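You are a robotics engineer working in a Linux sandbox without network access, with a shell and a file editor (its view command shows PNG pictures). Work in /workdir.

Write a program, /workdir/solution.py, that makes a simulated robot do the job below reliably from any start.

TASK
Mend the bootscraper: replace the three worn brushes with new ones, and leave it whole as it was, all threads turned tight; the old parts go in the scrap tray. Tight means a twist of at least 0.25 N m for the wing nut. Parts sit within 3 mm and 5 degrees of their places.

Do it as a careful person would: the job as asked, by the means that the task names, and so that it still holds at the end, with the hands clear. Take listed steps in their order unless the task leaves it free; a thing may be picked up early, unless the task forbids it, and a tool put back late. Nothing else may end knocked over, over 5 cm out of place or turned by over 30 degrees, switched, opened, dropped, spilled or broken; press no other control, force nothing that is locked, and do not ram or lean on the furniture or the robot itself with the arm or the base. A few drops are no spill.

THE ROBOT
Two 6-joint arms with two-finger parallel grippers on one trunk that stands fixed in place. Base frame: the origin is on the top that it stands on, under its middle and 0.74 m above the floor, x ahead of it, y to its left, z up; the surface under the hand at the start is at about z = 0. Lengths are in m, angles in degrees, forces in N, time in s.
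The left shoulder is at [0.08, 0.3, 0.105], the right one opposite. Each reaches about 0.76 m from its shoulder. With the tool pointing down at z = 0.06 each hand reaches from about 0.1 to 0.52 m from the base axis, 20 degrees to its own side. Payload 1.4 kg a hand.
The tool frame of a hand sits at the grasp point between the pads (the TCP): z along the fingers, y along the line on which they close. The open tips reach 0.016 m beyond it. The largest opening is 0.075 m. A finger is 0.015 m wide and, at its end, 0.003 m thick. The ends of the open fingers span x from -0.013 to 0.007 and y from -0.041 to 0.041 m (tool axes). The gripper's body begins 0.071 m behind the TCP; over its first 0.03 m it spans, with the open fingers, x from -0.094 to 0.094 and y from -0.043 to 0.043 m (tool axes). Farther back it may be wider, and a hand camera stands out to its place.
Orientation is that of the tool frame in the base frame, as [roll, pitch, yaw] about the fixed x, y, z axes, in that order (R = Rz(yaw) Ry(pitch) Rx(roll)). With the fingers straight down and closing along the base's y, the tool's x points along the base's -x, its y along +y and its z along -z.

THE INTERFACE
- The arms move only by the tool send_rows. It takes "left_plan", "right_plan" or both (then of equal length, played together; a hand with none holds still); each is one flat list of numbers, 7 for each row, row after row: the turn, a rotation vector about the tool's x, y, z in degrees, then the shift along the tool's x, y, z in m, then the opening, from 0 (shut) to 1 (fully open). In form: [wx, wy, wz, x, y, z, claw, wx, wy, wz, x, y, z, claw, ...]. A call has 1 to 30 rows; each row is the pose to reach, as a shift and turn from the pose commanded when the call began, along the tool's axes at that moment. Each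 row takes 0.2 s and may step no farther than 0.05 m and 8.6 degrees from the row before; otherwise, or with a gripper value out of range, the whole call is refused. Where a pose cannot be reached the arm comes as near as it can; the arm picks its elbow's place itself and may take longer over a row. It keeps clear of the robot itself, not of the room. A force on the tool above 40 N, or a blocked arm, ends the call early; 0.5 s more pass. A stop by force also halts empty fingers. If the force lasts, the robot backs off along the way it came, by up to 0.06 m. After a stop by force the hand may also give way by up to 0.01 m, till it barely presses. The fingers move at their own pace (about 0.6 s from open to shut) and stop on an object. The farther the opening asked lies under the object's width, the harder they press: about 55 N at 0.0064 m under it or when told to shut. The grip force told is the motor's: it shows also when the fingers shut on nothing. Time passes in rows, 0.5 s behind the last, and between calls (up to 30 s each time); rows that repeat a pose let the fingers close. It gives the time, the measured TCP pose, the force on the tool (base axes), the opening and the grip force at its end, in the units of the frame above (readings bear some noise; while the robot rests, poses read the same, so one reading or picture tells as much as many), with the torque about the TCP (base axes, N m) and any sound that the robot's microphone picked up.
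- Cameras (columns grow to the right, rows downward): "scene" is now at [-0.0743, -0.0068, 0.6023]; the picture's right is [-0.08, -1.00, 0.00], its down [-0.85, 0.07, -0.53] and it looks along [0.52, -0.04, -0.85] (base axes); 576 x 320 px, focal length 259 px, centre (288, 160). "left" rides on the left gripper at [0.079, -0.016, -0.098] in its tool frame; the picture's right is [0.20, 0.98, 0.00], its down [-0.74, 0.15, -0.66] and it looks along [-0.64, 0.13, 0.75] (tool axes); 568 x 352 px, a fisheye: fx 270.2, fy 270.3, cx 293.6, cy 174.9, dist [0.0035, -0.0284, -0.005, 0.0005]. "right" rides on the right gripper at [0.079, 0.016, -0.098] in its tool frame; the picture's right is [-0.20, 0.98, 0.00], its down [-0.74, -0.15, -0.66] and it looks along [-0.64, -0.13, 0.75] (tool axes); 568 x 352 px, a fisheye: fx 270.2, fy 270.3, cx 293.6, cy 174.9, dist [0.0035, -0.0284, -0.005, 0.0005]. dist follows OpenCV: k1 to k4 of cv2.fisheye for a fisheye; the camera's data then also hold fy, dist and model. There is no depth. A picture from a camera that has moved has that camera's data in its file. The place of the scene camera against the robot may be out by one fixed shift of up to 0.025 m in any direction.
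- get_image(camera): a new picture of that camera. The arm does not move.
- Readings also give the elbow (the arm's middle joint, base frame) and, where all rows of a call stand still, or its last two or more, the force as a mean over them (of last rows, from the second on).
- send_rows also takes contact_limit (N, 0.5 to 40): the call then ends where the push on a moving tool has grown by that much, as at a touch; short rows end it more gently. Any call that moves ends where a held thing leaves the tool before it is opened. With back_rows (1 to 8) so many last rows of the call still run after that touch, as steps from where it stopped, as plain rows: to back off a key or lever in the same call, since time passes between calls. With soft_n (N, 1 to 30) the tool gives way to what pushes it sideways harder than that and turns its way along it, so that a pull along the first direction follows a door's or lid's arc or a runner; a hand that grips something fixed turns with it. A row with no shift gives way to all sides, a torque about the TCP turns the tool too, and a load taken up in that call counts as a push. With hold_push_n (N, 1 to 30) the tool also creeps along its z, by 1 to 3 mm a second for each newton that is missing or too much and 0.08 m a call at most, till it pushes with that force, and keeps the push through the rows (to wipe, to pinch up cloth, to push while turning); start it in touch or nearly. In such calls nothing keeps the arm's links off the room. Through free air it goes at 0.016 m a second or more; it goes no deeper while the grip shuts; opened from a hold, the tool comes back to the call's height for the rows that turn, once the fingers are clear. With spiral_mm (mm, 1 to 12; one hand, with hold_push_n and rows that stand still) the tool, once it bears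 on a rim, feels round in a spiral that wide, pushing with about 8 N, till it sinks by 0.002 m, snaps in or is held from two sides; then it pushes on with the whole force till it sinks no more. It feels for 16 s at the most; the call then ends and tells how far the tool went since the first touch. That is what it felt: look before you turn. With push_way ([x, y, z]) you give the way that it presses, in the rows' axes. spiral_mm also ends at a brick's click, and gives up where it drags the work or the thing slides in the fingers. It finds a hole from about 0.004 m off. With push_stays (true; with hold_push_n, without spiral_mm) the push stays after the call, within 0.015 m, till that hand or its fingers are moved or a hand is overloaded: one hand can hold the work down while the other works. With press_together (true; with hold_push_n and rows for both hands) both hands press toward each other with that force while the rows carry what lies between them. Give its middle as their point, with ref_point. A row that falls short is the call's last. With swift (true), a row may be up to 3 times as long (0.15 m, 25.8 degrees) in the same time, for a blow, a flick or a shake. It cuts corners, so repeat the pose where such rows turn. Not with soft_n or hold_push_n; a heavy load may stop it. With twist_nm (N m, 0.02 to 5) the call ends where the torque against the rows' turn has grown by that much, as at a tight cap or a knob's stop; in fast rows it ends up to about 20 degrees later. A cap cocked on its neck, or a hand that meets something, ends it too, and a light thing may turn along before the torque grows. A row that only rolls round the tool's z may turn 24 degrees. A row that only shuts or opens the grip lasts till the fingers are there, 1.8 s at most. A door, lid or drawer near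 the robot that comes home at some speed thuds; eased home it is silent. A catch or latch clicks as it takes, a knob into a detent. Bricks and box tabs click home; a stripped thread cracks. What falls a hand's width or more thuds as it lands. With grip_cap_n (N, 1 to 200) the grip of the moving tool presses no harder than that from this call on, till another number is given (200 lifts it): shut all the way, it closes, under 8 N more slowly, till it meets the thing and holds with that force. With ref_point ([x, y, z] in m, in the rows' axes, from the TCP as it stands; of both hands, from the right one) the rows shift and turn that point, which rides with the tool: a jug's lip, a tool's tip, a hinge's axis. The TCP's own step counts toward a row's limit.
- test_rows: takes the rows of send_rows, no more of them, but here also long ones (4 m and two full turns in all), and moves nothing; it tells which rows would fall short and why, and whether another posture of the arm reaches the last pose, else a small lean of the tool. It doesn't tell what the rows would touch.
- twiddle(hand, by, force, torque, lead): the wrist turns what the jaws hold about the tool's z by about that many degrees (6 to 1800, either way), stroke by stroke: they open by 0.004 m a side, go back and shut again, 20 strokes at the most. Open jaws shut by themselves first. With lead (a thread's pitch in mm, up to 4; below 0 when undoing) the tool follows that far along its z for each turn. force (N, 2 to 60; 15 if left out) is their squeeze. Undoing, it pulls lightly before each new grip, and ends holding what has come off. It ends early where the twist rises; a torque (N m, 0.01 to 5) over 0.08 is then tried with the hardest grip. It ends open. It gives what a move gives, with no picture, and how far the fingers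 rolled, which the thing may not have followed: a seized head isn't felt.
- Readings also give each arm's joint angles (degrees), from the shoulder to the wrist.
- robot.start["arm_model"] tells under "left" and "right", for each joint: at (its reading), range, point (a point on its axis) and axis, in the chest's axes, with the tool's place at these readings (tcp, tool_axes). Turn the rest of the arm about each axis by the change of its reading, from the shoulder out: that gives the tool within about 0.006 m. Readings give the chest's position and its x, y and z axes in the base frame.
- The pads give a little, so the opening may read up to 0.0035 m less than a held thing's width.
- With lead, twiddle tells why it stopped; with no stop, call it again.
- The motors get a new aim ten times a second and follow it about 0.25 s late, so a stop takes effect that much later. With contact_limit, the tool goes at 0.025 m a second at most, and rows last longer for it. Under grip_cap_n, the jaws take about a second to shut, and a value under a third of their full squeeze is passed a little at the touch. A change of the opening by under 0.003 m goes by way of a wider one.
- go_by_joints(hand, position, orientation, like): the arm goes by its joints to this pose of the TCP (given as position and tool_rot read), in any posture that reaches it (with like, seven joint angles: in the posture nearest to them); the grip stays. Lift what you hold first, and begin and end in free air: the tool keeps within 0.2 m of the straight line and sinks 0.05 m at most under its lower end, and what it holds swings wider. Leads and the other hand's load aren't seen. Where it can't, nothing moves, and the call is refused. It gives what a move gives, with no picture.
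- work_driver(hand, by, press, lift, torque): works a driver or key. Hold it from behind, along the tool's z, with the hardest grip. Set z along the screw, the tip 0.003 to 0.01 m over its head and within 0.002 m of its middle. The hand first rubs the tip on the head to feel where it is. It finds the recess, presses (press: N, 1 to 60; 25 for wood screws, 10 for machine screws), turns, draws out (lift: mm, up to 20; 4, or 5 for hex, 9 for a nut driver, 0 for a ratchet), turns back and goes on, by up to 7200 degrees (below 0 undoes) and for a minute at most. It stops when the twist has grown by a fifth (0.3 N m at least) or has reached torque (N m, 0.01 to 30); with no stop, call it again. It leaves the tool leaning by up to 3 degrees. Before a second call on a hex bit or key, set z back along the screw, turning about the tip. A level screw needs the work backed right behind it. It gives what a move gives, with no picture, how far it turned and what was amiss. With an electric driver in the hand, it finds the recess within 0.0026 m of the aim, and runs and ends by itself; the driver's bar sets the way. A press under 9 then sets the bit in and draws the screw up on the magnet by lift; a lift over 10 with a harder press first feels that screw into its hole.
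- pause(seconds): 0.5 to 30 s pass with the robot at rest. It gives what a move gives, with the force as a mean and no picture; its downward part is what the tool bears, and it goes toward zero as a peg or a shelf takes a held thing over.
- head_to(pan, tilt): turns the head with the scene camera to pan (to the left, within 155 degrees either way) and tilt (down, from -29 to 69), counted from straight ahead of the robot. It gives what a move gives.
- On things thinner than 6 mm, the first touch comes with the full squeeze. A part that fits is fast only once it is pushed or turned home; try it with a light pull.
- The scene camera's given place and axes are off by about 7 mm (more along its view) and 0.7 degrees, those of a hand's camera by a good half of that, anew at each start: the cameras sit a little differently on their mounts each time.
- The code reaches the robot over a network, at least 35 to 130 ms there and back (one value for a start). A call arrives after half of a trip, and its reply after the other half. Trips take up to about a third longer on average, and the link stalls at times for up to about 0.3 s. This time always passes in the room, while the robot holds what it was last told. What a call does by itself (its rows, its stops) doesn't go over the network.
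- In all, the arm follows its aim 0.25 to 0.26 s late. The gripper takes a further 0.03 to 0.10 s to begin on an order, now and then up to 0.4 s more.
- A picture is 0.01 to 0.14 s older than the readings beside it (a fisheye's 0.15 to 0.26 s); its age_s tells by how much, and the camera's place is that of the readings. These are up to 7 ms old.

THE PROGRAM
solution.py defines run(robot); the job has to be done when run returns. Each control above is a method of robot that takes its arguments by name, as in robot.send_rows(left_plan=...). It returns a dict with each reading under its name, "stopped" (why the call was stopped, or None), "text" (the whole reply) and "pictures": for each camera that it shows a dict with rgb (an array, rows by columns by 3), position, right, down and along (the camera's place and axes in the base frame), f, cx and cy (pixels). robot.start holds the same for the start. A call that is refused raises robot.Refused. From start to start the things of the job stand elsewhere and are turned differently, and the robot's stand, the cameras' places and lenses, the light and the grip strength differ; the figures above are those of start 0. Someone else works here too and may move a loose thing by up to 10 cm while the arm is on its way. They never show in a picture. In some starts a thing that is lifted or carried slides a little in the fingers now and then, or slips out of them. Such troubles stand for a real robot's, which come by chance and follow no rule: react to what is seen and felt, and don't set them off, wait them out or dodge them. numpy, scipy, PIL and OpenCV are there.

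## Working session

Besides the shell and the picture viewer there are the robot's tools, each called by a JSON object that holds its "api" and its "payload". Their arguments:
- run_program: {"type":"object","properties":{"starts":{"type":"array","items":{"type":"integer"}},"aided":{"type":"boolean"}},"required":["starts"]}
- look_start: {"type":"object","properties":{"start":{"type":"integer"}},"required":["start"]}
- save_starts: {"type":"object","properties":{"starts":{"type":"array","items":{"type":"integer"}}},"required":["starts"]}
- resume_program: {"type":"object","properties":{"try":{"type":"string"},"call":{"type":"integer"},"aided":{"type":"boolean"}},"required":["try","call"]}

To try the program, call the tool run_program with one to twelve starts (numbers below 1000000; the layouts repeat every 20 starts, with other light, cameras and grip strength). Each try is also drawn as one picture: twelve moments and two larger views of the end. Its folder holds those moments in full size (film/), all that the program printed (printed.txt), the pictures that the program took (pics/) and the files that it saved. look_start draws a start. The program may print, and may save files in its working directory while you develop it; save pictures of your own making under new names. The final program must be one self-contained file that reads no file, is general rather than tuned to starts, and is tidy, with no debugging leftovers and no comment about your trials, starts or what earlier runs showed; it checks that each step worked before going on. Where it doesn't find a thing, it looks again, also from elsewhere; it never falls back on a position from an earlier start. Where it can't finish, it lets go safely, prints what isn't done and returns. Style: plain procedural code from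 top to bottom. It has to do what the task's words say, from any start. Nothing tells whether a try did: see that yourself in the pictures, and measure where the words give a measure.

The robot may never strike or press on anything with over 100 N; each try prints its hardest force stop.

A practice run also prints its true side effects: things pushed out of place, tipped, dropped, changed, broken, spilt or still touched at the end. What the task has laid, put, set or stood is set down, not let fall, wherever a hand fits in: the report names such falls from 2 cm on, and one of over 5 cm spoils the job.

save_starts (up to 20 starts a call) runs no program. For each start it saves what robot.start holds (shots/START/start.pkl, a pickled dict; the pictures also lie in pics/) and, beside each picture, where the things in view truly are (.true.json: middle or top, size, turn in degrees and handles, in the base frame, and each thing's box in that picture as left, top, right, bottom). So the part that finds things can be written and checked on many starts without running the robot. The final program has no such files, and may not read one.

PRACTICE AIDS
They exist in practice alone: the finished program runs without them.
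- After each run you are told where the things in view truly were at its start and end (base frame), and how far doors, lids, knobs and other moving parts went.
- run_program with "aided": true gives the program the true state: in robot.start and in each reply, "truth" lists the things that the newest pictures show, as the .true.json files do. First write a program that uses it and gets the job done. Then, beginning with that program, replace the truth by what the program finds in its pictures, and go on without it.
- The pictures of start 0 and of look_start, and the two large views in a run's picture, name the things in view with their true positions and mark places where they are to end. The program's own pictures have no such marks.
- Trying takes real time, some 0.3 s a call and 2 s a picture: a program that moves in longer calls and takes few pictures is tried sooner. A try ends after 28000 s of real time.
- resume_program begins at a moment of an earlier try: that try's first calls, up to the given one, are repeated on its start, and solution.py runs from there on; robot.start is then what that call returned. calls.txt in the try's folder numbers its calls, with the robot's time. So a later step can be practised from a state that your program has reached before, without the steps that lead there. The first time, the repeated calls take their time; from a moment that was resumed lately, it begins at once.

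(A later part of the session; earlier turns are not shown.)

```bash
cd /workdir/dev; cat d_track.py
```

```text
# ---------------------------------------------------------------- what is where
# One Kalman filter holds the errors of both arms and of the scene camera, and the places (x, y, yaw) of the things.
# For each arm: joint offsets, play in the joints, the shift and tilt of its stand, and the camera's place on its mount.

OFFSETS, PLAY, SHIFT, TILT, CAMERA = slice(0, 6), slice(6, 12), slice(12, 15), slice(15, 17), slice(17, 23)
SCENE = np.arange(46, 52)
PLAY_SD = np.array([0.07, 0.05, 0.05, 0.08, 0.12, 0.1])
ARM_SD = np.r_[0.8, 0.4, 0.4, 3, 2.5, 3.5, PLAY_SD, [0.03] * 3, 0.006, 0.007, [0.0035] * 3, [0.004] * 3]
SHOULDER_DROOP, STAND_TILT = 0.95, -0.0165    # usual errors: degrees in the second joint, radians about y
MISFIT_SD = np.r_[0, 0, 0, 0.4, 0.4, 0.4, [0] * 6, [0.002] * 3, [0] * 8, 0.001, 0.001, 0.4]
SCENE_SD = np.r_[[0.016] * 3, [0.008] * 3]
SIGHT_SD = np.r_[[0.00015] * 3, [0.0012] * 3]
MOUNT = {"left": pose(rot([-0.5998, -0.4878, 1.3035]), [0.0786, -0.0162, -0.0973]),
         "right": pose(rot([-0.5153, -0.6327, 1.6894]), [0.0786, 0.0162, -0.0973])}

# A finger in mm, measured from its pad: two hulls around it, and the edges that the camera sees against the table.
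FINGER_HULLS = [[(-8, 0, 16), (8, 0, 16), (8, 3, 16), (-8, 3, 16), (8, 8, -12), (8, 0, -12), (-28, 0, -12)],
                [(8, 8, -12), (8, 0, -12), (-28, 0, -12), (8, 26, -55), (12, 26, -72), (9, 0, -72), (-52, 0, -47),
                 (-40, 28, -63)]]
FINGER_EDGES = [([(-4.0, 0, 15.9), (-14.1, 0, 5.5), (-40.7, 0, -31.6)], [(7, 1.5, 18.8), (7, 7.1, -11.9), (7, 21.8, -47.3)]),
                ([(-4.1, 0, 17.1), (-15.4, 0, 7.1), (-36.6, 0, -34.1)], [(7, 1.0, 21.1), (7, 7.1, -12.4), (7, 23.0, -50.3)])]

S = {}


def begin(robot):
    """Set up the filter. The arms' readings of the tool's position are right in their rest posture."""
    S.update(robot=robot, things={}, x=np.zeros(52), P=np.diag(np.r_[ARM_SD, ARM_SD, SCENE_SD] ** 2))
    S["arms"] = {name: new_arm(robot.start, name) for name in SIDE}
    for k, arm in enumerate(S["arms"].values()):
        arm.update(index=23 * k + np.arange(23), load=None, home=False, snags=[])
        S["x"][arm["index"][[OFFSETS.start + 1, TILT.start + 1]]] = SHOULDER_DROOP, STAND_TILT
        confirm(lambda x: tool(arm, x), arm["index"], np.array([0.002, 0.002, 0.002, 1, 1, 1]))


def mount(arm, x=None):
    return MOUNT[arm["name"]] @ nudge((S["x"] if x is None else x)[arm["index"]][CAMERA])


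def stand(arm, errors):
    R, shoulder = rot([*errors[TILT], 0]), arm["points"][0]
    return pose(R, errors[SHIFT] + shoulder - R @ shoulder)


def tool(arm, x=None, q=None):
    """Where the tool really is."""
    errors = (S["x"] if x is None else x)[arm["index"]]
    return stand(arm, errors) @ forward(arm, (arm["q"] if q is None else q) + errors[OFFSETS] + errors[PLAY])[0]


def eye(pic, x=None):
    """Where the camera really was when it took this picture."""
    x = S["x"] if x is None else x
    if pic["arm"]:
        return tool(pic["arm"], x, pic["q"]) @ mount(pic["arm"], x)
    return shift(*x[SCENE[:3]]) @ pic["given"] @ pose(rot(x[SCENE[3:]]))


def joints_for(arm, T, near=None):
    """The joint readings at which the tool is really at T, and the degrees left to the nearest limit.

    A nearly straight elbow counts as a limit, since the arm then sways."""
    errors = S["x"][arm["index"]]
    q, solved = inverse(arm, inv(stand(arm, errors)) @ T, near)
    q = q - errors[OFFSETS] - errors[PLAY]
    return q, min(*(q - arm["range"][:, 0]), *(arm["range"][:, 1] - q), (q[2] - 30) / 6) if solved else -99.0


def enter(name, kind, host=None, seat=None):
    """Enter a thing. Its host is the thing that it sits on, or the hand that holds it, or None; seat is its pose there."""
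    S["things"][name] = dict(kind, name=name, index=len(S["x"]) + np.arange(3), host=host, seat=seat, lost=False,
                             askew=False, misses=0, alarms=0)
    S["x"], S["P"] = np.pad(S["x"], (0, 3)), np.pad(S["P"], (0, 3))


def put(name, T, sd, sd_yaw):
    """Note that a thing lies by itself at T, known to within sd (m) and sd_yaw (degrees)."""
    S["things"][name].update(host=None, rest=inv(flat(T)) @ T)
    i = S["things"][name]["index"]
    S["x"][i] = T[0, 3], T[1, 3], heading(T)
    S["P"][i, :] = S["P"][:, i] = 0
    doubt(name, sd, sd_yaw)


def doubt(name, sd, sd_yaw):
    i = S["things"][name]["index"]
    S["P"][i, i] += np.square([sd, sd, sd_yaw])


def place(name, x=None):
    thing = S["things"][name]
    if thing["host"] in SIDE:
        return tool(S["arms"][thing["host"]], x) @ thing["seat"]
    if thing["host"]:
        return place(thing["host"], x) @ thing["seat"]
    px, py, yaw = (S["x"] if x is None else x)[thing["index"]]
    return shift(px, py) @ turn(z=yaw) @ thing["rest"]


def hosted(host):
    return [name for name, thing in S["things"].items() if thing["host"] == host]


def resting():
    """The things whose places are known and that no hand holds."""
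    return [name for name, thing in S["things"].items() if thing["host"] not in SIDE and not thing["lost"]]


def assembly(name, key="boxes"):
    """The boxes or marks of a thing and of all that sits on it."""
    parts = [S["things"][part] for part in hosted(name)]
    return S["things"][name][key] + [(*b[:3], b[3] * (part["kind"] == "side brush"))
                                     for part in parts for b in moved(part["seat"], part[key])]


def observe(model, index, match, least):
    """Match model(state), a pose in the camera's frame, to a picture. Returns the share matched.

    The filter is updated if that is at least least."""
    prior, H = model(S["x"]), np.zeros((6, len(S["x"])))
    for i in index:
        x = S["x"].copy()
        x[i] += 1e-4
        H[:, i] = unnudge(inv(prior) @ model(x)) / 1e-4
    covariance = H @ S["P"] @ H.T + np.diag(SIGHT_SD ** 2)
    T, after, share = match(prior, covariance)
    change, info = unnudge(inv(prior) @ T), inv(covariance)
    surprise = change @ info @ change
    log("   fit %.2f surprise %.1f" % (share, surprise), (1000 * change[:3]).round(1), np.degrees(change[3:]).round(1))  #D
    if surprise > 60:
        return 0.0
    if share >= least:
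        gain = S["P"] @ H.T @ info
        S["x"] = S["x"] + gain @ change
        S["P"] = S["P"] - gain @ (covariance - after) @ gain.T
    return share


def confirm(model, index, sd):
    """Note that model(state), a pose, is right as it stands to within sd."""
    observe(model, index, lambda prior, covariance: (prior, inv(inv(covariance) + np.diag(sd ** -2.0)), 1.0), 1)


def finger_points(hull, opening, side):
    corners = (np.array(hull) / 1000 + [0, opening / 2, 0]) * [1, side, 1]
    return np.concatenate([(t * corners[:, None] + (1 - t) * corners).reshape(-1, 3) for t in (0.25, 0.5)])


def scene_photo(pic=None):
    pic = classify(dict(pic or S["robot"].get_image(camera="scene")["pictures"]["scene"]))
    u, _, vt = np.linalg.svd(np.c_[pic["right"], pic["down"], pic["along"]])
    pic.update(arm=None, index=SCENE, given=pose(u @ vt, pic["position"]))
    pic["camera"] = eye(pic)
    note_photo(pic)  #D
    return pic


def masked(arm, pic, opening, load):
    """A picture from this hand's camera, with the hand itself and this load masked out."""
    hidden = np.zeros(pic["rgb"].shape[:2], np.uint8)
    solids = [finger_points(hull, opening, side) for hull in FINGER_HULLS for side in (-1, 1)]
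    for points in solids + [apply(load["seat"], cloud([b])) for b in (load["boxes"] if load else [])]:
        uv = pixels(pic, apply(inv(mount(arm)), points))
        cv2.fillConvexPoly(hidden, cv2.convexHull(np.round(uv).astype(np.int32)), 1)
    hidden[292:, 120:480] = 1
    v, u = np.indices(hidden.shape)
    hidden[np.hypot(u - pic["cx"], v - pic["cy"]) > 272] = 1
    return dict(pic, arm=arm, index=arm["index"], q=arm["q"], camera=tool(arm) @ mount(arm),
                hidden=cv2.dilate(hidden, cv2.getStructuringElement(cv2.MORPH_ELLIPSE, (11, 11))) > 0)


def photo(arm):
    """A picture from this hand's camera, once the arm is at rest. It also tells how the load sits in the fingers."""
    update(S["robot"].pause(seconds=0.5))
    check_load(arm)
    pic = classify(dict(S["robot"].get_image(camera=arm["name"])["pictures"][arm["name"]]))
    pic = masked(arm, pic, arm["gap"], None)
    note_photo(pic)  #D
    if arm["load"] and arm["load"]["slides"]:
        see_load(pic)
    return masked(arm, pic, arm["gap"], arm["load"])


def see_fingers(pic):
    """Find the camera's place on the hand from the outline of the open fingers."""
    arm, pic = pic["arm"], dict(pic, hidden=np.zeros_like(pic["hidden"]))
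    points, directions = [], []
    for side, (pad_edge, back_edge) in zip((arm["side"], -arm["side"]), FINGER_EDGES):
        for edge, counts, outward in (pad_edge, (4, 25), -side), (back_edge, (14, 18), side):
            corners = (np.array(edge) / 1000 + [0, arm["gap"] / 2, 0]) * [1, side, 1]
            for a, b, count in zip(corners, corners[1:], counts):
                points += [a + t * (b - a) for t in np.linspace(0, 1, count + 2)[1:-1]]
                directions += [outward * (b - a)] * count
    points, directions = np.array(points), np.array(directions)

    def shape(T):
        return points, edge_normals(pic, T, points, directions), np.full(len(points), DARK)

    return observe(lambda x: inv(mount(arm, x)), arm["index"][CAMERA], lambda *prior: fit(pic, *prior, shape), 0.7) >= 0.7


def surroundings(pic, name):
    """All that is at rest but this thing and what sits on it, in the camera's frame."""
    back = inv(eye(pic))
    return [(back @ place(other), S["things"][other]["boxes"]) for other in resting()
            if name not in (other, S["things"][other]["host"])]


def features(pic, name):
    """Functions from a thing's pose in the camera's frame to its outline and its tufts, with all else in the way."""
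    boxes, others = assembly(name), surroundings(pic, name)
    gaps = S["things"][name]["kind"] == "new brush" and (lambda T: find_gaps(pic, T, [(T, boxes), *others]))
    return lambda T: outline(pic, T, boxes, others), gaps


def sighting(pic, name):
    """A thing's pose in the camera's frame as a function of the state, and the states that it depends on."""
    return lambda x: inv(eye(pic, x)) @ place(name, x), np.r_[pic["index"], S["things"][name]["index"]]


def see(pic, name, least):
    """Find a standing thing in the picture by its outline, near where it is expected. Returns the share matched.

    If it matches clearly better with the arm some mm further off than was thought, that is taken to be so."""
    log("  see", name)  #D
    (model, index), before = sighting(pic, name), (S["x"], S["P"].copy())

    def match(*prior):
        return fit(pic, *prior, *features(pic, name))

    share = observe(model, index, match, least)
    if share < 0.85 and pic["arm"]:
        first, (S["x"], S["P"]) = (S["x"], S["P"]), before
        S["P"][index, index] += MISFIT_SD ** 2
        second = observe(model, index, match, least)
        if second < max(share + 0.08, least):
            S["x"], S["P"] = first
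        share = second if second >= share + 0.08 else share
    return share


def measure(pic, name, sd, drops=(None,)):
    """A part's pose by this picture alone, tried from these depths under its expected place, and the share matched."""
    prior = inv(eye(pic)) @ place(name)
    fits = [fit(pic, prior, np.diag(sd ** 2), *features(pic, name), None if drop is None else prior @ shift(z=-drop))
            for drop in drops]
    T, after, share = max(fits, key=lambda result: result[2])
    change = unnudge(inv(prior) @ T)  #D
    log("  measure", name, ["%.2f" % f[2] for f in fits], (1000 * change[:3]).round(1), np.degrees(change[3:]).round(1), "sd", (1000 * np.sqrt(np.diag(after))[:3]).round(1))  #D
    return eye(pic) @ T, share


def see_load(pic):
    """Measure where a held brush sits in the fingers, since it may have slid down in them."""
    arm, thing = pic["arm"], pic["arm"]["load"]
    T, share = measure(pic, thing["name"], np.r_[0.0015, 0.001, 0.005, 0.01, 0.04, 0.01], thing["slides"])
    if share > (0.6 if thing["kind"] == "new brush" else 0.4):
        thing["seat"] = inv(tool(arm)) @ T
```

```bash
cd /workdir/dev; cat g_handle.py
```

```text
# ---------------------------------------------------------------- picking up and setting down

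def frame(host):
    return place(host) if host else np.eye(4)


def nearer_arm(T):
    return min(S["arms"].values(), key=lambda arm: reach(arm, T))


def may_work(arm, T, slack=0.0):
    """Whether T is on this arm's side, or not too far across in front of the mast."""
    return arm is nearer_arm(T) or abs(bearing(arm, T)) < 71 + slack and reach(arm, T) < 0.6


def over_base(T):
    return bool(np.all(np.abs(apply(inv(place("base")), T[:3, 3])[:2]) < (0.11, 0.14)))


def ways_round(thing, seats):
    return [seat @ turn(z=yaw) for seat in seats for yaw in range(0, 360, thing["period"])]


def grip_pose(kind, x, yaw, lean):
    """The tool's pose on a part, with the ends of the pads at the part's gripping height."""
    pads = shift(y=kind["middle"]) @ turn(z=yaw) @ down(x, 0, kind["height"] + 0.00006 * lean, 0, lean)
    return pads @ shift(0.001, 0, -0.011)


def way_in(thing, T, G):
    """The poses of a tool that holds a part by G, from the mouth of the part's seat down to T."""
    pivot = turn(z=180 * (G[0, 0] > 0)) @ shift(0.092, 0.02)
    return [T @ pivot @ shift(x / 1000, y / 1000, z / 1000) @ turn(x=-roll, y=pitch) @ inv(pivot) @ G
            for x, y, z, roll, pitch in thing["way_in"]]


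def fits(arm, thing, T, G, on_base, room=0.003):
    """With what ease the hand, holding a part at T by G, reaches into its seat and out; 0 if it lacks reach or room."""
    poses = [T @ G] + on_base * [shift(z=thing["entry"] + 0.008) @ T @ G, *way_in(thing, T, G)[:1]]
    if within_reach(arm, poses) and clearance(poses[:1], hand_points(thing["opening"]))[0] > room:
        return min(ease(arm, poses), 3.3)
    return 0


def can_descend(arm, T):
    return allowed(arm, [shift(z=0.06) @ T, T, shift(y=-0.012 * arm["side"]) @ T])


def choose_grip(name, host, seats):
    """A hand, its pose on the thing and its sideways tilt; if there is one, such that it also reaches a seat."""
    thing, T = S["things"][name], place(name)
    ends = [frame(host) @ seat for seat in seats]
    arms = [arm for arm in S["arms"].values() if may_work(arm, T, 3)]
    if not seats and len(arms) > 1:
        arms = [arm for arm in arms if len(free_spots(thing, [arm])) > 30] or arms
    arms.sort(key=lambda arm: max(reach(arm, end) for end in [T, *ends]))
    offsets = np.roll(thing["offsets"], -(thing["misses"] // 2))
    grips = [(grip_pose(thing, x, yaw, lean), tilt) for lean in thing["leans"] for x in offsets for yaw in (0, 180)
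             for tilt in ((0,) if thing["host"] else (0, 5, -5, 10, -10, 14, -14))]
    risks = [round(100 * intrusion([T @ tilted(G, tilt)], BODY)[0] + abs(tilt) / 5 + 2 * (abs(G[0, 3]) > 0.045)) for G, tilt in grips]
    for risk in sorted(set(risks)):
        choices = []
        for G, tilt, arm in ((*grips[k], arm) for k in np.flatnonzero(np.equal(risks, risk)) for arm in arms):
            here = fits(arm, thing, T, tilted(G, tilt), over_base(T), 0.003 - abs(tilt) / 5000)
            if here:
                steep = G[2, 2] < -0.92 + 0.06 * (thing["period"] == 360)
                there = max(fits(arm, thing, end, G, host == "base") if steep else 0 for end in ends) if ends else here
                choices.append((-min(here, there) - here / 100, len(choices), arm, G, tilt))
        for _, _, arm, G, tilt in sorted(choices):
            if can_descend(arm, T @ tilted(G, tilt)):
                return arm, G, tilt
    for arm in S["arms"].values():
        go_home(arm)
    if thing["misses"]:
        lose_track(name)
    raise Trouble("no hand can take hold of the %s" % name)


def tilted(G, tilt):
    return shift(z=0.0004 * abs(tilt)) @ G @ turn(x=tilt)


def take_hold(arm, name, G):
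    """Note that the hand holds this thing. The pads square it up; the rest is as it was measured."""
    thing = S["things"][name]
    off = unnudge(inv(place(name) @ G) @ tool(arm)) * [1, 0, 1, 0, 1, 0]
    thing.update(host=arm["name"], seat=inv(G @ nudge(off)), misses=0)
    arm.update({"load": thing, "held gap": arm["gap"]})


def close_on(arm, name, G, width, play=0.004, force=200, step=0.015, press=0.0):
    """Bring the open fingers to their pose on a part, and close them on it."""
    note_truth(name)  #D
    goal = place(name) @ G
    if not go(arm, goal, step=step, press=press) and apart(tool(arm), goal)[0] > 0.004:
        go(arm, goal, press=press)
    x, y, z = (tool(arm) - goal)[:3, 3]
    if norm([x, y, max(z, 0)]) > 0.002 + play:
        raise Trouble("the fingers did not get down beside the %s" % name)
    grip(arm, 0, force)
    if not holds(arm, width - 0.001, play):
        raise Trouble("the fingers did not close on the %s" % name)


def pick_up(arm, name, G, tilt):
    thing, T = S["things"][name], place(name)
    host, seat, grasp, entry = thing["host"], thing["seat"], tilted(G, tilt), thing["entry"] * over_base(T)
    opening = next((wide for wide in (OPEN, 0.062) if clearance([T @ grasp], hand_points(wide))[0] > 0.008), 0)
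    find(arm, host or name, T @ grasp, OPEN)
    travel(arm, shift(z=thing["hover"]) @ place(name) @ grasp, max(opening, thing["opening"]))
    if host or thing["marks"]:
        check_place(arm, host or name)
    close_on(arm, name, grasp, thing["width"])
    take_hold(arm, name, G)
    note_truth(name)  #D
    lift(arm, entry)
    if thing["kind"] == "side brush" and host:
        held = thing["seat"]
        photo(arm)
        if apart(held, thing["seat"])[0] > 0.01:
            set_down(arm, host, seat, False)
            raise Trouble("the %s slid in the fingers" % name)
    if doorway(arm, tool(arm)) is not None:
        go(arm, doorway(arm, tool(arm)))
    note_truth(name)  #D


def doorway(arm, T):
    """If the load is hemmed in above T, as between the studs: the pose a step nearer where it is free."""
    nearer = T @ shift(y=-0.04 * np.sign(T[0, 1]))
    room = clearance([shift(z=0.02) @ P for P in (T, nearer)], bulk(arm, arm["gap"]))
    return nearer if room[0] < 0.01 < room[1] else None


def lift(arm, entry):
    above = shift(z=entry + 0.015) @ tool(arm)
    go(arm, above, step=0.012)
    if tool(arm)[2, 3] < above[2, 3] - 0.012:
        name = arm["load"]["name"]
        go(arm, tool(arm))
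        lose_track(name)
        raise Trouble("the %s does not come up" % name)


def free_spots(kind, arms, reserved=(), ample=0.05, cramped=False):
    """Poses on the table with room for a thing, best first: off to one hand's side, or handy for both."""
    farthest, least = (0.48, 0.01) if cramped else (0.42, 0.022)
    spots = [shift(x, y) @ turn(z=yaw) for x in np.arange(0.02, 0.45, 0.02) for y in np.arange(-0.7, 0.71, 0.02)
             if all(0.18 < reach(arm, shift(x, y)) < farthest and may_work(arm, shift(x, y))
                    and not snagged(arm, shift(x, y, 0.03)) for arm in arms)
             for yaw in (0, 45, 90, 135)]
    room = clearance(spots, cloud(kind["boxes"], 0.025), [*reserved, (place("base"), LEAFLET)])
    cost = -4 * np.minimum(room, ample)
    for k, T in enumerate(spots):
        far, (x, y) = max(reach(arm, T) for arm in arms), T[:2, 3]
        if len(arms) > 1:
            cost[k] += far + abs(T[0, 0]) / 20 - min(x, 0.16)
        else:
            edges = 0.12 - x, 0.2 - abs(y), abs(y) + 0.14 - abs(table_end(arms[0]["side"]))
            cost[k] += 0.4 * abs(far - 0.27) + 0.5 * np.maximum(edges, 0).sum()
    return [spots[k] for k in np.argsort(cost) if room[k] > least]


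def parking(arm, relay):
    """Where to put the held thing for now. Room is kept for handing brushes over and for the side brushes."""
    thing, both, reserved = arm["load"], list(S["arms"].values()), []
    if not relay:
        reserved = [(T, [box((-0.1, 0.1), (-0.032, 0.032), (0, 0.04), DARK)]) for T in free_spots(NEW_BRUSH, both)[:1]]
        for name in hosted("base") if thing["kind"] == "nut" else []:
            if name.endswith("side brush"):
                reserved += [(T, SIDE_BRUSH["boxes"]) for T in free_spots(SIDE_BRUSH, [nearer_arm(place(name))], reserved)[:1]]
    users = both if relay else [arm]
    for arms, kept, room in (users, reserved, 0.02), (users, reserved, 0.008), (users, [], 0.008), ([arm], [], 0.003):
        for T in free_spots(thing, arms, kept, cramped=room < 0.005)[:200]:
            for way in T, T @ turn(z=180):
                if fits(arm, thing, way, inv(thing["seat"]), False, room) and can_descend(arm, way @ inv(thing["seat"])):
                    log("  PARK", thing["name"], (1000 * way[:2, 3]).round(), "room", room)  #D
                    return way
    raise Missing("there is no room on the table for the %s" % thing["name"])


def feel_way(arm, places, entry, depth):
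    """Lower the held part to this depth under the mouth of each of these places. Returns the first that lets it in.

    It is in if it sinks by most of that depth, counted from the mouth or from where it has come down on the rim."""
    rim = entry
    for T in places:
        goal = T @ inv(arm["load"]["seat"])
        go(arm, shift(z=entry + 0.005) @ goal, step=0.008)
        note_truth(arm["load"]["name"])  #D
        go(arm, shift(z=entry - depth) @ goal, step=max(depth / 3, 0.005), press=1)
        log("  sunk %.1f" % (1000 * (goal[2, 3] + entry - tool(arm)[2, 3])))  #D
        height = tool(arm)[2, 3] - goal[2, 3]
        if height < min(rim, entry + 0.005) - max(0.65 * depth, depth - 0.008):
            return T
        rim = max(rim, height)
        go(arm, shift(z=entry + 0.012) @ goal)
    return None


def feed_in(arm, T):
    """Feel the held part onto its stud and past the rail, or slide it along its guides. Returns where it went in, or None."""
    thing, G = arm["load"], inv(arm["load"]["seat"])
    if thing["way_in"]:
        go(arm, *way_in(thing, T, G), step=0.006)
    if thing["tries"]:
        facing = turn(z=heading(T @ G @ turn(y=180)))
        places = [shift(*apply(facing, (x / 1000, y / 1000, 0))) @ T for x, y in thing["tries"]]
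        found = feel_way(arm, places, thing["entry"], min(thing["entry"], 0.012))
        if found is None:
            return None
        T = blend(T, found, 0.7)
    if thing["kind"] == "side brush":
        return feel_way(arm, [T @ turn(z=1.2 * k) for k in (0, 1, -1, 0, 2, -2, 1, -1, 3, -3)], RAIL, 0.012)
    return T


def approach(arm, host, seat):
    """Carry the held thing to just above its seat, and measure both anew."""
    thing = arm["load"]
    entry = thing["entry"] * (host == "base")
    if host:
        find(arm, host, shift(z=entry) @ frame(host) @ seat @ inv(thing["seat"]))
    above = shift(z=0.045 if host == "tray" else entry + 0.018) @ frame(host) @ seat
    door = doorway(arm, above @ inv(thing["seat"]))
    travel(arm, above @ inv(thing["seat"]) if door is None else door)
    if host == "base":
        check_place(arm, host)
    elif thing["slides"]:
        photo(arm)
    if door is not None:
        go(arm, shift(z=entry + 0.018) @ frame(host) @ seat @ inv(thing["seat"]), step=0.012)


def set_down(arm, host, seat, afresh=True):
    """Lower the held thing onto the table or into its seat till it bears there, and let go."""
    thing = arm["load"]
    if afresh:
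        approach(arm, host, seat)
    T, G, entry = frame(host) @ seat, inv(thing["seat"]), thing["entry"] * (host == "base")
    note_truth(thing["name"])  #D
    if host == "tray":
        found = feel_way(arm, [T @ shift(x) for x in (0, -0.013, 0.013)], 0.031, 0.031)
    else:
        found = feed_in(arm, T) if host and afresh else T
    if found is not None or not entry:
        T = T if found is None else found
        go(arm, T @ G, step=0.01, press=4)
    note_truth(thing["name"])  #D
    log("  short %.1f" % (1000 * (tool(arm)[2, 3] - (T @ G)[2, 3])))  #D
    if thing["slides"] and tool(arm)[2, 3] > (T @ G)[2, 3] + 0.003:
        photo(arm)
    if place(thing["name"])[2, 3] > T[2, 3] + (0.022 if not entry else 0.007 if thing["tries"] else 0.005):
        thing["misses"] += 1
        go(arm, shift(z=entry + 0.025) @ T @ G, step=0.012)
        raise Trouble("the %s did not go down into its place" % thing["name"])
    let_go(arm)
    if host:
        thing.update(host=host, seat=seat)
    note_truth(thing["name"])  #D
    go(arm, shift(z=thing["hover"]) @ tool(arm), step=0.015)
    if entry and thing["slides"]:
        check_seat(arm, thing["name"])
    note_truth(thing["name"])  #D


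def check_seat(arm, name):
    """Make sure that a brush has stayed down and straight in its seat."""
    pic = photo(arm)
    see(pic, "base", 0.75)
    T, share = measure(pic, name, np.r_[0.003, 0.003, 0.005, 0.04, 0.04, 0.03])
    distance, degrees = apart(T, place(name))
    if share > 0.7 and (distance > 0.006 or degrees > 5):
        lose_track(name)
        raise Trouble("the %s sits askew" % name)


def let_go(arm):
    """Stop pressing, then open the fingers a little."""
    thing, arm["load"] = arm["load"], None
    put(thing["name"], flat(place(thing["name"])), 0.003, 3)
    go(arm, shift(z=0.0005) @ tool(arm))
    grip(arm, thing["width"] + 0.012)


def wing_grip(roll, way):
    """The tool's pose on a nut's wing tips, this far round from its top; way 1 has the camera on the outside."""
    return shift(z=0.014) @ turn(x=roll) @ grip_pose(dict(middle=0, height=-0.003), 0, -90 * way * np.sign(roll), 0)


def other_grips(thing):
    """Poses of the tool on a part that lies any side up, and the width there; those nearest to its top come first."""
    for roll in 0, 90, -90, 180:
        y, z = apply(turn(x=-roll), corners_of(thing))[:, 1:].T
        y = y[z > z.max() - 0.015]
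        face = dict(middle=(y.min() + y.max()) / 2, height=z.max() - 0.011)
        for lean, x in ((lean, x) for lean in (0, 15, 30) for x in np.array([0, 0.3, -0.3]) * size_of(thing)[2]):
            for yaw in 0, 180:
                yield turn(x=roll) @ grip_pose(face, x, yaw, lean), np.ptp(y)
        if thing["kind"] == "nut" and not roll:
            yield from ((wing_grip(side * degrees, way), 0.04) for degrees in (60, 68, 45, 95, 80, 110, 125)
                        for side in (1, -1) for way in (1, -1))


def pick_up_askew(name):
    """Take hold of a part that lies askew, wherever the hand finds room; after misses, in other ways."""
    thing, T = S["things"][name], place(name)
    arms = sorted(S["arms"].values(), key=lambda arm: reach(arm, T))
    grips = [(*grip, tilt) for tilt in (0, 15, -15, 30, -30) for grip in other_grips(thing)]
    if thing["misses"] > 1:
        np.random.default_rng(thing["misses"]).shuffle(grips)
    for G, width, tilt in grips:
        poses = [shift(z=rise) @ T @ G @ turn(x=tilt) for rise in np.arange(0, 0.009, 0.001)]
        for opening in (min(width + 0.024, OPEN), min(width + 0.012, OPEN)) if poses[0][2, 2] < -0.5 else ():
            free = ((clearance(poses, hand_points(opening, 0.02), TABLE_TOP) > -0.001)
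                    & (clearance(poses, hand_points(opening, 0), TABLE_TOP) > 0.003)
                    & (clearance(poses, BODY, TABLE_TOP) > 0.012))
            grasp = poses[free.argmax()]
            for arm in arms if free.any() else ():
                if has_access(arm, grasp):
                    log("GRIP askew", name, arm["name"], "tool tilt %.0f on part %.0f" % (180 - tilt_of(grasp), 180 - tilt_of(G)), "opening %.0f" % (1000 * opening), "rise", free.argmax(), tilt)  #D
                    travel(arm, grasp @ shift(z=-0.04), opening)
                    close_on(arm, name, inv(T) @ grasp, width, 0.011, 14 if thing["kind"] == "nut" else 200, 0.005, 1)
                    return take_hold(arm, name, G)
    raise Missing("no hand can take hold of the %s where it lies" % name)


def has_access(arm, T):
    """Whether the hand gets to T and away again, along its fingers as well as upwards."""
    poses = [shift(z=0.04) @ T @ shift(z=-0.04), T @ shift(z=-0.04), T, shift(z=0.04) @ T]
    return not intrusion([T], BODY)[0] and within_reach(arm, poses) and allowed(arm, poses) and way_to(arm, poses[1])


def stand_up(arm):
    """Put the held part on the table as nearly upright as the hand can turn it, and let it settle.

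    A nut that would fall back is laid flat instead, where the hand has room to take it by the wing tips."""
    thing, opening = arm["load"], min(arm["gap"] + 0.012, OPEN)
    spots = free_spots(thing, [arm], (), 0.1)[:300] + free_spots(thing, [arm], cramped=True)[:50]
    spots = np.reshape([T @ turn(z=yaw) for T in spots for yaw in (0, 180)], (-1, 4, 4))
    points, nut = hand_points(opening), thing["kind"] == "nut"
    for roll in sorted([*range(-30, 31, 5), 90, -90] if nut else range(-180, 180, 5), key=abs):
        lie = shift(z=-apply(turn(x=roll), corners_of(thing))[:, 2].min()) @ turn(x=roll)
        grasp = lie @ inv(thing["seat"])
        if grasp[2, 2] > -0.3 or apply(grasp, points)[:, 2].min() < 0.001 or apply(grasp, BODY)[:, 2].min() < 0.015:
            continue
        grasps = [grasp] + [turn(z=yaw) @ lie @ wing_grip(-60 * np.sign(roll), 1)
                            for yaw in (-20, 20) if nut and abs(roll) == 90]
        room = np.min([clearance(spots @ G, np.r_[points, points - [0, 0, 0.04]]) for G in grasps], 0)
        both_ways = np.minimum(room.reshape(-1, 2).min(1), 0.015).repeat(2)
        for k in np.argsort(-both_ways - np.minimum(room, 0.03), kind="stable"):
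            T, out = spots[k] @ grasp, rad(bearing(arm, spots[k]))
            if (room[k] > 0.008 and abs(T[:2, 2] @ [np.cos(out), np.sin(out)]) < 0.4
                    and within_reach(arm, spots[k] @ grasps) and all(has_access(arm, G) for G in spots[k] @ grasps)):
                log("STAND UP", thing["name"], "roll", roll, "tool tilt %.0f" % (180 - tilt_of(T)), (1000 * T[:3, 3]).round(), "room %.0f" % (1000 * room[k]))  #D
                travel(arm, shift(z=0.03) @ T)
                go(arm, T, step=0.006, press=1)
                note_truth(thing["name"])  #D
                lose_track(thing["name"])
                go(arm, tool(arm))
                grip(arm, opening)
                update(S["robot"].pause(seconds=1.5))
                go(arm, T @ shift(z=-0.015), step=0.003)
                return go(arm, T @ shift(z=-0.04), shift(z=0.04) @ T @ shift(z=-0.04), step=0.015)
    raise Missing("there is no room on the table for the %s" % thing["name"])


def bring(name, host=None, seats=()):
    """Carry a part to one of these seats, or to a free spot; by way of the table if no hand reaches both ends."""
    thing = S["things"][name]
    seats = ways_round(thing, seats)
    for _ in range(16):
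        try:
            if thing["lost"]:
                search(name)
            if thing["host"] not in SIDE:
                pick_up_askew(name) if thing["askew"] else pick_up(*choose_grip_logged(name, host, seats))
            arm = S["arms"][thing["host"]]
            if thing["askew"]:
                stand_up(arm)
                continue
            for seat in seats if thing["misses"] < 2 else ():
                if fits(arm, thing, frame(host) @ seat, inv(thing["seat"]), host == "base"):
                    return set_down(arm, host, seat)
            set_down(arm, None, parking(arm, bool(seats) and not thing["misses"]))
            if not seats:
                return None
        except Trouble as trouble:
            if thing["host"] not in SIDE:
                thing["misses"] += 1
                if thing["askew"] or thing["misses"] > 3:
                    lose_track(name)
            recover(trouble)
    raise Missing("the %s could not be brought to its place" % name)


def choose_grip_logged(name, host, seats):
    arm, G, tilt = choose_grip(name, host, seats)
    log("GRIP", name, arm["name"], G[:3, 3].round(3), "lean %.0f" % np.degrees(np.arccos(-G[2, 2])), tilt)  #D
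    return arm, name, G, tilt


def recover(trouble):
    """Free an empty hand that is down among the things."""
    print("Trying again:", trouble)
    log("TROUBLE", trouble)  #D
    doubt("base", 0.002, 0.7)
    for arm in S["arms"].values():
        if not arm["load"] and not arm["home"]:
            grip(arm, max(arm["gap"] + 0.01, 0.052))
            go(arm, shift(z=np.clip(0.1 - tool(arm)[2, 3], 0.025, 0.06)) @ tool(arm))
        if not arm["home"]:
            settle(arm)
```

```bash
cd /workdir/dev; cat h_job.py f_search.py
```

```text
# ---------------------------------------------------------------- the wing nuts

NUT_GRIP = grip_pose(NUT, 0, 0, 10)


def nut_at(side, height, yaw):
    """The pose of a nut this far up its stud, with its wings along yaw."""
    return shift(*(place("base") @ NUT_SEATS[side])[:3, 3] + [0, 0, height]) @ turn(z=yaw)


def roll(arm, side, height, start, end, lead=0.0, step=16, opening=None, **options):
    """Turn the hand round the stud from one yaw to another, rising by lead for each turn."""
    yaws = np.linspace(start, end, int(abs(end - start) / step) + 2)[1:]
    return follow(arm, [nut_at(side, height + lead * (yaw - start) / 360, yaw) @ NUT_GRIP for yaw in yaws],
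                  opening, swift=step > 8, **options)


def grip_nut(side, height):
    """Take a nut on its stud by the hub, with the nearer hand. Returns the arm and the yaw of the wings."""
    arm = nearer_arm(nut_at(side, 0, 0))
    out = bearing(arm, nut_at(side, 0, 0))
    yaw = out + wrap(heading(place(side + " wing nut")) - out, 180)
    for _ in range(7):
        try:
            find(arm, "base", nut_at(side, height, out) @ NUT_GRIP, OPEN)
            travel(arm, nut_at(side, height + NUT["hover"], yaw) @ NUT_GRIP)
            check_place(arm, "base")
            go(arm, nut_at(side, height, yaw) @ NUT_GRIP, step=0.01)
            grip(arm, 0)
            if holds(arm, NUT["width"] - 0.001):
                return arm, yaw
            yaw = out + wrap(yaw + 60 - out, 180)
            raise Trouble("the fingers did not close on the hub of the %s wing nut" % side)
        except Trouble as trouble:
            recover(trouble)
    raise Trouble("the %s wing nut cannot be gripped on its stud" % side)


def regrip(arm, side, height, start, end, look):
    """Open, turn back by half a turn and close on the hub again."""
    grip(arm, OPEN)
    roll(arm, side, height, start, end)
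    if look:
        doubt("base", 0.001, 0.3)
        see(photo(arm), "base", 0.75)
        go(arm, nut_at(side, height, end) @ NUT_GRIP)
    grip(arm, 0)
    return holds(arm, NUT["width"] - 0.001)


def unscrew(side):
    """Undo a nut by half turns under a light pull, till it comes up in the fingers."""
    name, height = side + " wing nut", 0.0
    arm, yaw = grip_nut(side, height)
    out = bearing(arm, nut_at(side, 0, 0))
    for stroke in range(24):
        before = tool(arm)[2, 3]
        roll(arm, side, height, yaw, out + 90, PITCH, 16 if stroke else 8, press=-4 if stroke else 0)
        height = min(height + PITCH * (out + 90 - yaw) / 360, THREAD)
        S["things"][name]["seat"] = inv(place("base")) @ nut_at(side, height, out + 90)
        note_truth(name)  #D
        log("  rose %.1f h %.1f" % (1000 * (tool(arm)[2, 3] - before), 1000 * height))  #D
        if tool(arm)[2, 3] > before + 0.0035:
            S["things"][name].update(host=arm["name"], seat=inv(NUT_GRIP), misses=0)
            arm.update({"load": S["things"][name], "held gap": arm["gap"]})
            return lift(arm, NUT["entry"])
        yaw = out - 90
        if not regrip(arm, side, height, out + 90, yaw, stroke % 3 == 0):
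            recover(Trouble("the fingers missed the hub of the " + name))
            arm, yaw = grip_nut(side, height)
    raise Missing("the %s does not come off" % name)


def tighten(side):
    """Run a nut down by half turns under a light push. Returns whether the twist stopped the hand at the thread's end."""
    name, height = side + " wing nut", THREAD
    arm, yaw = grip_nut(side, height)
    out = bearing(arm, nut_at(side, 0, 0))
    for stroke in range(24):
        stopped = roll(arm, side, height, yaw, out - 90, PITCH, 16 if height > PITCH else 6.5, press=2, twist_nm=0.4)
        end = out + wrap(heading(tool(arm) @ turn(y=180)) - out)
        height = max(height + PITCH * (end - yaw) / 360, 0)
        S["things"][name]["seat"] = inv(place("base")) @ nut_at(side, height, end)
        note_truth(name)  #D
        if stopped:
            follow(arm, [nut_at(side, height, end - more) @ NUT_GRIP for more in (3, 6, 9, 9)])
            twist = arm["moment"][2]
            log("  TWIST", twist, "h %.1f" % (1000 * height))  #D
            note_truth(name)  #D
            go(arm, tool(arm))
            if twist > 0.45:
                break
        yaw = end + 180 if end < out - 80 else end
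        if not regrip(arm, side, height, end, yaw, stroke % 3 == 0):
            recover(Trouble("the fingers missed the hub of the " + name))
            arm, yaw = grip_nut(side, height)
    else:
        height = THREAD
    grip(arm, OPEN)
    go(arm, shift(z=0.03) @ tool(arm))
    return height < THREAD / 2


def take_off_nut(side):
    """Undo a nut and put it aside. If it falls where no hand gets at it, that is seen to once the base is bare."""
    name = side + " wing nut"
    try:
        unscrew(side)
    except Trouble as trouble:
        recover(trouble)
    if S["things"][name]["host"] == "base":
        raise Missing("the %s could not be undone" % name)
    try:
        bring(name)
    except Missing as why:
        if S["things"][name]["host"] in SIDE:
            raise
        print("For later:", why)
        log("LATER", why)  #D
        lose_track(name)


def put_on_nut(side):
    """Set a nut on its stud and turn it tight. If it does not run down, take it off and begin again."""
    name, stud = side + " wing nut", place("base") @ NUT_SEATS[side]
    for _ in range(3):
        bring(name, "base", [inv(place("base")) @ nut_at(side, THREAD, bearing(nearer_arm(stud), stud) + 20)])
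        try:
            if tighten(side):
                S["things"][name]["tight"] = True
                return
            unscrew(side)
        except Trouble as trouble:
            if S["things"][name]["host"] == "base":
                lose_track(name)
            recover(trouble)
    raise Missing("the %s does not get tight" % name)


# ---------------------------------------------------------------- the job

def left_to_do():
    """The steps of the job that are not done, in words."""
    goals = {"worn brush": "tray", "new brush": "base", "side brush": "base"}
    steps = ["the %s is not %s" % (name, "in the tray" if goals[thing["kind"]] == "tray" else "on the base")
             for name, thing in S["things"].items() if thing["host"] != goals.get(thing["kind"], thing["host"])]
    steps += ["the %s is not tightened" % name for name, thing in S["things"].items()
              if thing["kind"] == "nut" and "tight" not in thing]
    return steps or ["no brush is replaced"]


def withdraw(arm):
    """Put down what the hand still holds, on a free spot or else where it is, and move the hand out of the way."""
    for step in stand_up, lower_load, go_home:
        try:
            if arm["load"] or step is go_home:
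                step(arm)
        except (Trouble, Missing) as why:
            print("The %s hand is hindered:" % arm["name"], why)
            log("STAYS", why)  #D


def lower_load(arm):
    """Lower the held thing till it bears on whatever is under it, and let go."""
    lowest = apply(tool(arm), bulk(arm, arm["gap"]))[:, 2].min()
    go(arm, shift(z=-lowest) @ tool(arm), step=0.01, contact_limit=8)
    let_go(arm)
    go(arm, shift(z=0.05) @ tool(arm))


def run(robot):
    begin(robot)
    try:
        survey()
        for side in "right", "left":
            take_off_nut(side)
            bring(side + " side brush")
        for k, seat in enumerate(TRAY_SEATS):
            bring("worn brush %d" % (k + 1), "tray", [seat])
        for name in [name for name, thing in S["things"].items() if thing["lost"]]:
            bring(name)
        for seat in SOLE_SEATS[::-1]:
            loose = [name for name in hosted(None) if name.startswith("new brush")]
            bring(min(loose, key=lambda name: norm(place(name)[:2, 3])), "base", [seat])
        for side in "left", "right":
            bring(side + " side brush", "base", [SIDE_SEATS[side]])
            put_on_nut(side)
        print("Done: the new brushes are in, both wing nuts are tight, and the worn brushes are in the tray.")
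        log("DONE")  #D
    except (Trouble, Missing) as why:
        print("Stopped, because %s. Not done: %s." % (why, "; ".join(left_to_do())))
        log("NOT DONE", why)  #D
    for arm in sorted(S["arms"].values(), key=lambda arm: not arm["load"]):
        withdraw(arm)


# ---------------------------------------------------------------- searching for a part that fell

LOOKALIKES = {WOOD: (WOOD, WORN, UNKNOWN), BROWN: (WOOD, WORN, UNKNOWN), GREEN: (GREEN,), DARK: (DARK, WORN, UNKNOWN),
              STEEL: (DARK, UNKNOWN)}


def corners_of(thing):
    return np.concatenate([corners for corners, _ in thing["solids"]])


def size_of(thing):
    """The middle of a part, half its height and half its length."""
    low, high = corners_of(thing).min(0), corners_of(thing).max(0)
    return (low + high) / 2, (high - low)[2] / 2, high[0]


def skin(thing, count, random):
    """Points evenly spread over a part's surface, counted from its middle: points, normals, colours."""
    hulls, samples = [ConvexHull(corners) for corners, _ in thing["solids"]], []
    for hull, (corners, colour) in zip(hulls, thing["solids"]):
        faces = corners[hull.simplices]
        areas = np.cumsum(norm(np.cross(faces[:, 1] - faces[:, 0], faces[:, 2] - faces[:, 0]), axis=1) / 2)
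        chosen = np.searchsorted(areas, np.arange(0, hull.area * 0.999, sum(h.area for h in hulls) / count))
        points = (random.dirichlet([1, 1, 1], len(chosen))[:, :, None] * faces[chosen]).sum(1)
        normals = hull.equations[chosen, :3]
        outside = np.all([(np.c_[points + 1e-4 * normals, np.ones(len(points))] @ h.equations.T).max(1) > 0 for h in hulls], 0)
        bore = (colour == STEEL) & (norm(points[:, :2], axis=1) < 0.0042)
        samples.append(np.c_[points, normals, np.full(len(points), colour)][outside & ~bore])
    points, normals, colours = np.split(np.concatenate(samples).astype(np.float32), [3, 6], 1)
    return points - size_of(thing)[0].astype(np.float32), normals, colours[:, 0].astype(int)


def evidence(pic, name, centre):
    """Add to a picture how far off the known things are, and where it shows the part's colours (1) or not (-1)."""
    height, width = pic["hidden"].shape
    uv = np.stack(np.meshgrid(np.arange(0.5, width, 2), np.arange(0.5, height, 2)), -1).reshape(-1, 2)
    scene = [(inv(eye(pic)) @ T, boxes) for T, boxes in [*obstacles(), (place("base"), LEAFLET)]]
    depth, expected = (v.reshape(height // 2, -1).repeat(2, 0).repeat(2, 1) for v in cast(scene, rays(pic, uv)))
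    distance = norm(eye(pic)[:3, 3] - centre)
    gains = np.zeros((UNKNOWN, height, width), np.float32)
    for _, colour in S["things"][name]["solids"]:
        shown, alike = pic["maps"][colour], np.isin(expected, LOOKALIKES[colour]).astype(np.uint8)
        if colour == STEEL:
            shown = cv2.morphologyEx(shown, cv2.MORPH_TOPHAT, np.ones([int(0.022 * pic["f"] / distance)] * 2))
            shown *= 1 - cv2.dilate(pic["maps"][BLUE], np.ones((7, 7)))
        gains[colour] = (shown * (2 - cv2.dilate(alike, np.ones((5, 5)))) - 1) * ~pic["hidden"]
    gains[:, [0, -1]] = gains[:, :, [0, -1]] = 0
    return dict(pic, camera=eye(pic), depth=depth, gains=gains, distance=distance)


def look_up(pic, X):
    """The rows and columns of points in the camera's frame, and whether nothing known hides them."""
    u, v = np.clip(pixels(pic, X.reshape(-1, 3)) + 0.5, 0, np.array(pic["depth"].shape[::-1]) - 1).astype(int).T
    v, u = v.reshape(X.shape[:-1]), u.reshape(X.shape[:-1])
    return v, u, pic["depth"][v, u] > norm(X, axis=-1) - 0.006


def hunches(pics, name, centre, radius):
    """Points on the table and the things where the pictures show most of a part's colours: values, points."""
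    thing = S["things"][name]
    half, colours = size_of(thing)[1], [colour for _, colour in thing["solids"] if colour != DARK]
    x, y = np.meshgrid(centre[0] + ticks(radius, half / 6), centre[1] + ticks(radius, half / 6))
    points = np.stack([x, y, 0 * x], -1)
    ground = relief()[tuple(np.moveaxis(cells(points), -1, 0)[::-1])]
    points[..., 2] = ground + half
    shown, count = 0, 0.3
    for pic in pics:
        v, u, seen = look_up(pic, apply(inv(pic["camera"]), points))
        gain = pic["gains"][colours].max(0)[v, u] * seen
        shown, count = shown + gain.clip(0, 1), count + np.abs(gain)
    values = cv2.GaussianBlur((shown / count) ** 2, (0, 0), 3)
    ok = (ground < 0.11) & (x > -0.04) & (x < 0.65)
    return values[ok], points[ok]


def rate(pics, ground, poses, points, normals, colours):
    """For each pose of a part, how much of it the pictures show, less what they deny and less if it does not rest.

    Steel shows where it mirrors the sky."""
    total = 0
    for pic in pics:
        T = (inv(pic["camera"]) @ poses).astype(np.float32)
        X, outward = spread(T, points), normals @ T[:, :3, :3].transpose(0, 2, 1)
        distance = norm(X, axis=2)
        facing = np.maximum(-(X * outward).sum(2) / distance, 0)
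        up = pic["camera"][2, :3].astype(np.float32)
        shows = (colours != STEEL) | (X @ up / distance + 2 * facing * (outward @ up) > 0)
        v, u, seen = look_up(pic, X)
        total += (pic["gains"][colours, v, u] * seen * shows * facing * (pic["distance"] / distance) ** 2).mean(1)
    X = spread(poses, points)
    x, y = np.moveaxis(cells(X), -1, 0)
    sunk, raised = -X[..., 2].min(1), poses[:, 2, 3] - ground[y, x].max(1) - points[:, 2].max()
    return 4 * total / len(pics) - 20 * np.maximum(sunk - 0.002, 0) - 15 * np.maximum(raised - 0.003, 0)


def locate(pics, name, centre, radius):
    """The best rating that a part gets from these pictures, any way up, and its pose then."""
    thing, random, ground = S["things"][name], np.random.default_rng(0), relief()
    (middle, half, length), pics = size_of(thing), [evidence(pic, name, centre) for pic in pics]
    values, points = hunches(pics, name, centre, radius)
    count, odds = 6000, values ** 3 + 1e-12
    angles = np.c_[random.uniform(0, 360, count), random.normal(0, 10, count), random.uniform(0, 360, count)]
    poses = np.tile(np.eye(4), (count, 1, 1))
    poses[:, :3, :3] = Rotation.from_euler("xyz", angles, degrees=True).as_matrix()
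    poses[:, :3, 3] = points[random.choice(len(points), count, p=odds / odds.sum())]
    poses = poses[np.argsort(-rate(pics, ground, poses, *skin(thing, 150, random)))]
    for kept, samples, scale in [(60, 200, 1)] * 4 + [(30, 300, 0.5)] * 4 + [(10, 800, 0.25)] * 4 + [(3, 2500, 0.1)] * 5:
        steps = random.normal(0, scale, (kept, 30, 6)) * [0.2 * length, half / 2, half / 2, 0.5, 0.5 * half / length, 0.5 * half / length]
        steps *= random.random((kept, 30, 6)) < 0.5
        steps[:, :4] = np.outer([0, 1, 2, 3], [0, 0, 0, np.pi / 2, 0, 0])
        steps[:, 4:6] = [0, 0, 0, 0, np.pi, 0], [0, 0, 0, 0, 0, np.pi]
        tried = np.array([[T @ nudge(step) for step in row] for T, row in zip(poses, steps)])
        ratings = rate(pics, ground, tried.reshape(-1, 4, 4), *skin(thing, samples, random)).reshape(kept, -1)
        poses = tried[range(kept), ratings.argmax(1)][np.argsort(-ratings.max(1))]
    return ratings.max(), poses[0] @ shift(*-middle)


def true_roll(pics, name, T):
    """A side brush's pose, rolled from T till its outline matches best: its ways of lying cover much the same area."""
    middle, covariance, results = shift(*size_of(SIDE_BRUSH)[0]), np.diag(np.r_[[0.005] * 3, 0.05, 0.03, 0.04] ** 2), []
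    for guess in (T @ middle @ turn(x=roll) @ inv(middle) for roll in range(-45, 46, 15)):
        matches = [fit(pic, inv(eye(pic)) @ guess, covariance, *features(pic, name)) for pic in pics]
        change = np.mean([unnudge(inv(guess) @ eye(pic) @ match[0]) for pic, match in zip(pics, matches)], 0)
        results.append((sum(match[2] for match in matches), guess @ nudge(change)))
    return max(results, key=lambda result: result[0])[1]


def close_ups(centre, length):
    """Pictures from several sides of a part that lies at centre."""
    sky, points, pics = skyline(), hand_points(OPEN), []
    for arm in sorted(S["arms"].values(), key=lambda arm: reach(arm, shift(*centre))):
        for aside in (-50, 0, 50) if len(pics) < 2 else ():
            facing = shift(*centre) @ turn(z=bearing(arm, shift(*centre)) + aside)
            for lean in 5, 15, 25, 35, -10:
                T = facing @ turn(y=-lean) @ down(-0.3 * length, 0, 0.03 + length)
                T = shift(z=np.clip(lack_of_height(sky, [T], points)[0], 0, 0.1)) @ T
                if can_look(arm, T, sky, points) and within_reach(arm, [T]) and allowed(arm, [T]):
                    travel(arm, T, OPEN)
                    pics.append(photo(arm))
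                    see(pics[-1], "base", 0.7)
                    break
    return pics


def inspect(name, centre):
    """Look closely at a place, and again if the part shows off to one side. Returns its rating and pose."""
    (middle, _, length), found = size_of(S["things"][name]), (0.0, None)
    for _ in range(2):
        pics = close_ups(centre, length)
        found = locate(pics, name, centre, 0.08 + length) if pics else found
        if pics and S["things"][name]["kind"] == "side brush" and 25 < tilt_of(found[1]) < 155:
            found = found[0], true_roll(pics, name, found[1])
        log("  INSPECT", name, (1000 * centre).round(), len(pics), "rating %.2f" % found[0], *([(1000 * apply(found[1], middle)).round(), "yaw %.0f tilt %.0f" % (heading(found[1]), tilt_of(found[1]))] if pics else []))  #D
        if found[0] < 0.08 or norm(apply(found[1], middle) - centre) < 0.02 + length / 4:
            break
        centre = apply(found[1], middle)
    return found


def guesses(name):
    """Ever more places where a lost part may lie, beginning under the place where it last was."""
    middle, half, _ = size_of(S["things"][name])
    was = apply(place(name), middle)
    was[2] = min(relief()[tuple(cells(was)[::-1])], SIDE_TOP) + half
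    tried = [was]
    yield was
    for pic in views(was[:2]):
        values, points = hunches([evidence(pic, name, was)], name, was, 0.45)
        values /= 1 + (norm(points - was, axis=1) / 0.3) ** 2
        for least in 0.06, 0.2:
            values *= np.min([norm((points - other)[:, :2], axis=1) for other in tried], 0) > 0.05
            log("  hunch %.2f" % values.max(), (1000 * points[values.argmax()]).round())  #D
            if values.max() > least:
                tried.append(points[values.argmax()])
                yield tried[-1]


def seat_at(thing, T):
    """The seat on the base that a part found at T is in, or None."""
    middle = size_of(thing)[0]
    for seat in ways_round(thing, SEATS[thing["kind"]]):
        there = place("base") @ seat
        if (norm(apply(T, middle) - apply(there, middle)) < 0.01 and T[:3, 0] @ there[:3, 0] > 0.995
                and (tilt_of(T) < 25 or thing["kind"] == "worn brush")):
            return seat
    return None


def search(name):
    """Find a lost part, and note whether it is back in a seat, stands on the table or lies askew."""
    thing, rating, T = S["things"][name], 0.0, None
    for centre in guesses(name):
        rating, T = max((rating, T), inspect(name, centre), key=lambda found: found[0])
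        if rating > min(0.15 + 0.05 * thing["misses"], 0.35) or rating > 0.15 and seat_at(thing, T) is not None:
            break
    if rating < 0.12:
        raise Missing("the %s is nowhere to be seen" % name)
    if thing["kind"] == "worn brush":
        middle = shift(*size_of(thing)[0])
        T = min((T @ middle @ turn(x=roll) @ inv(middle) for roll in (0, 90, 180, 270)), key=tilt_of)
    if thing["kind"] == "nut" and abs(T[2, 0]) < 0.5 < abs(T[2, 1]):
        T = T @ turn(z=-np.degrees(np.arctan(T[2, 0] / T[2, 1])))
    middle, half, _ = size_of(thing)
    stands = abs(apply(T, middle)[2] - half) < 0.008 and tilt_of(T) < 25 and thing["misses"] < 3
    level = shift(*apply(T, middle)[:2]) @ turn(z=heading(T)) @ shift(*-middle[:2])
    put(name, level if stands else T, 0.002, 2)
    thing.update(lost=False, askew=not stands)
    if seat_at(thing, T) is not None:
        thing.update(host="base", seat=seat_at(thing, T), askew=False)
    log("  FOUND", name, "rating %.2f" % rating, "host", thing["host"], "askew", thing["askew"], "tilt %.0f" % tilt_of(T))  #D
    note_truth(name)  #D
```

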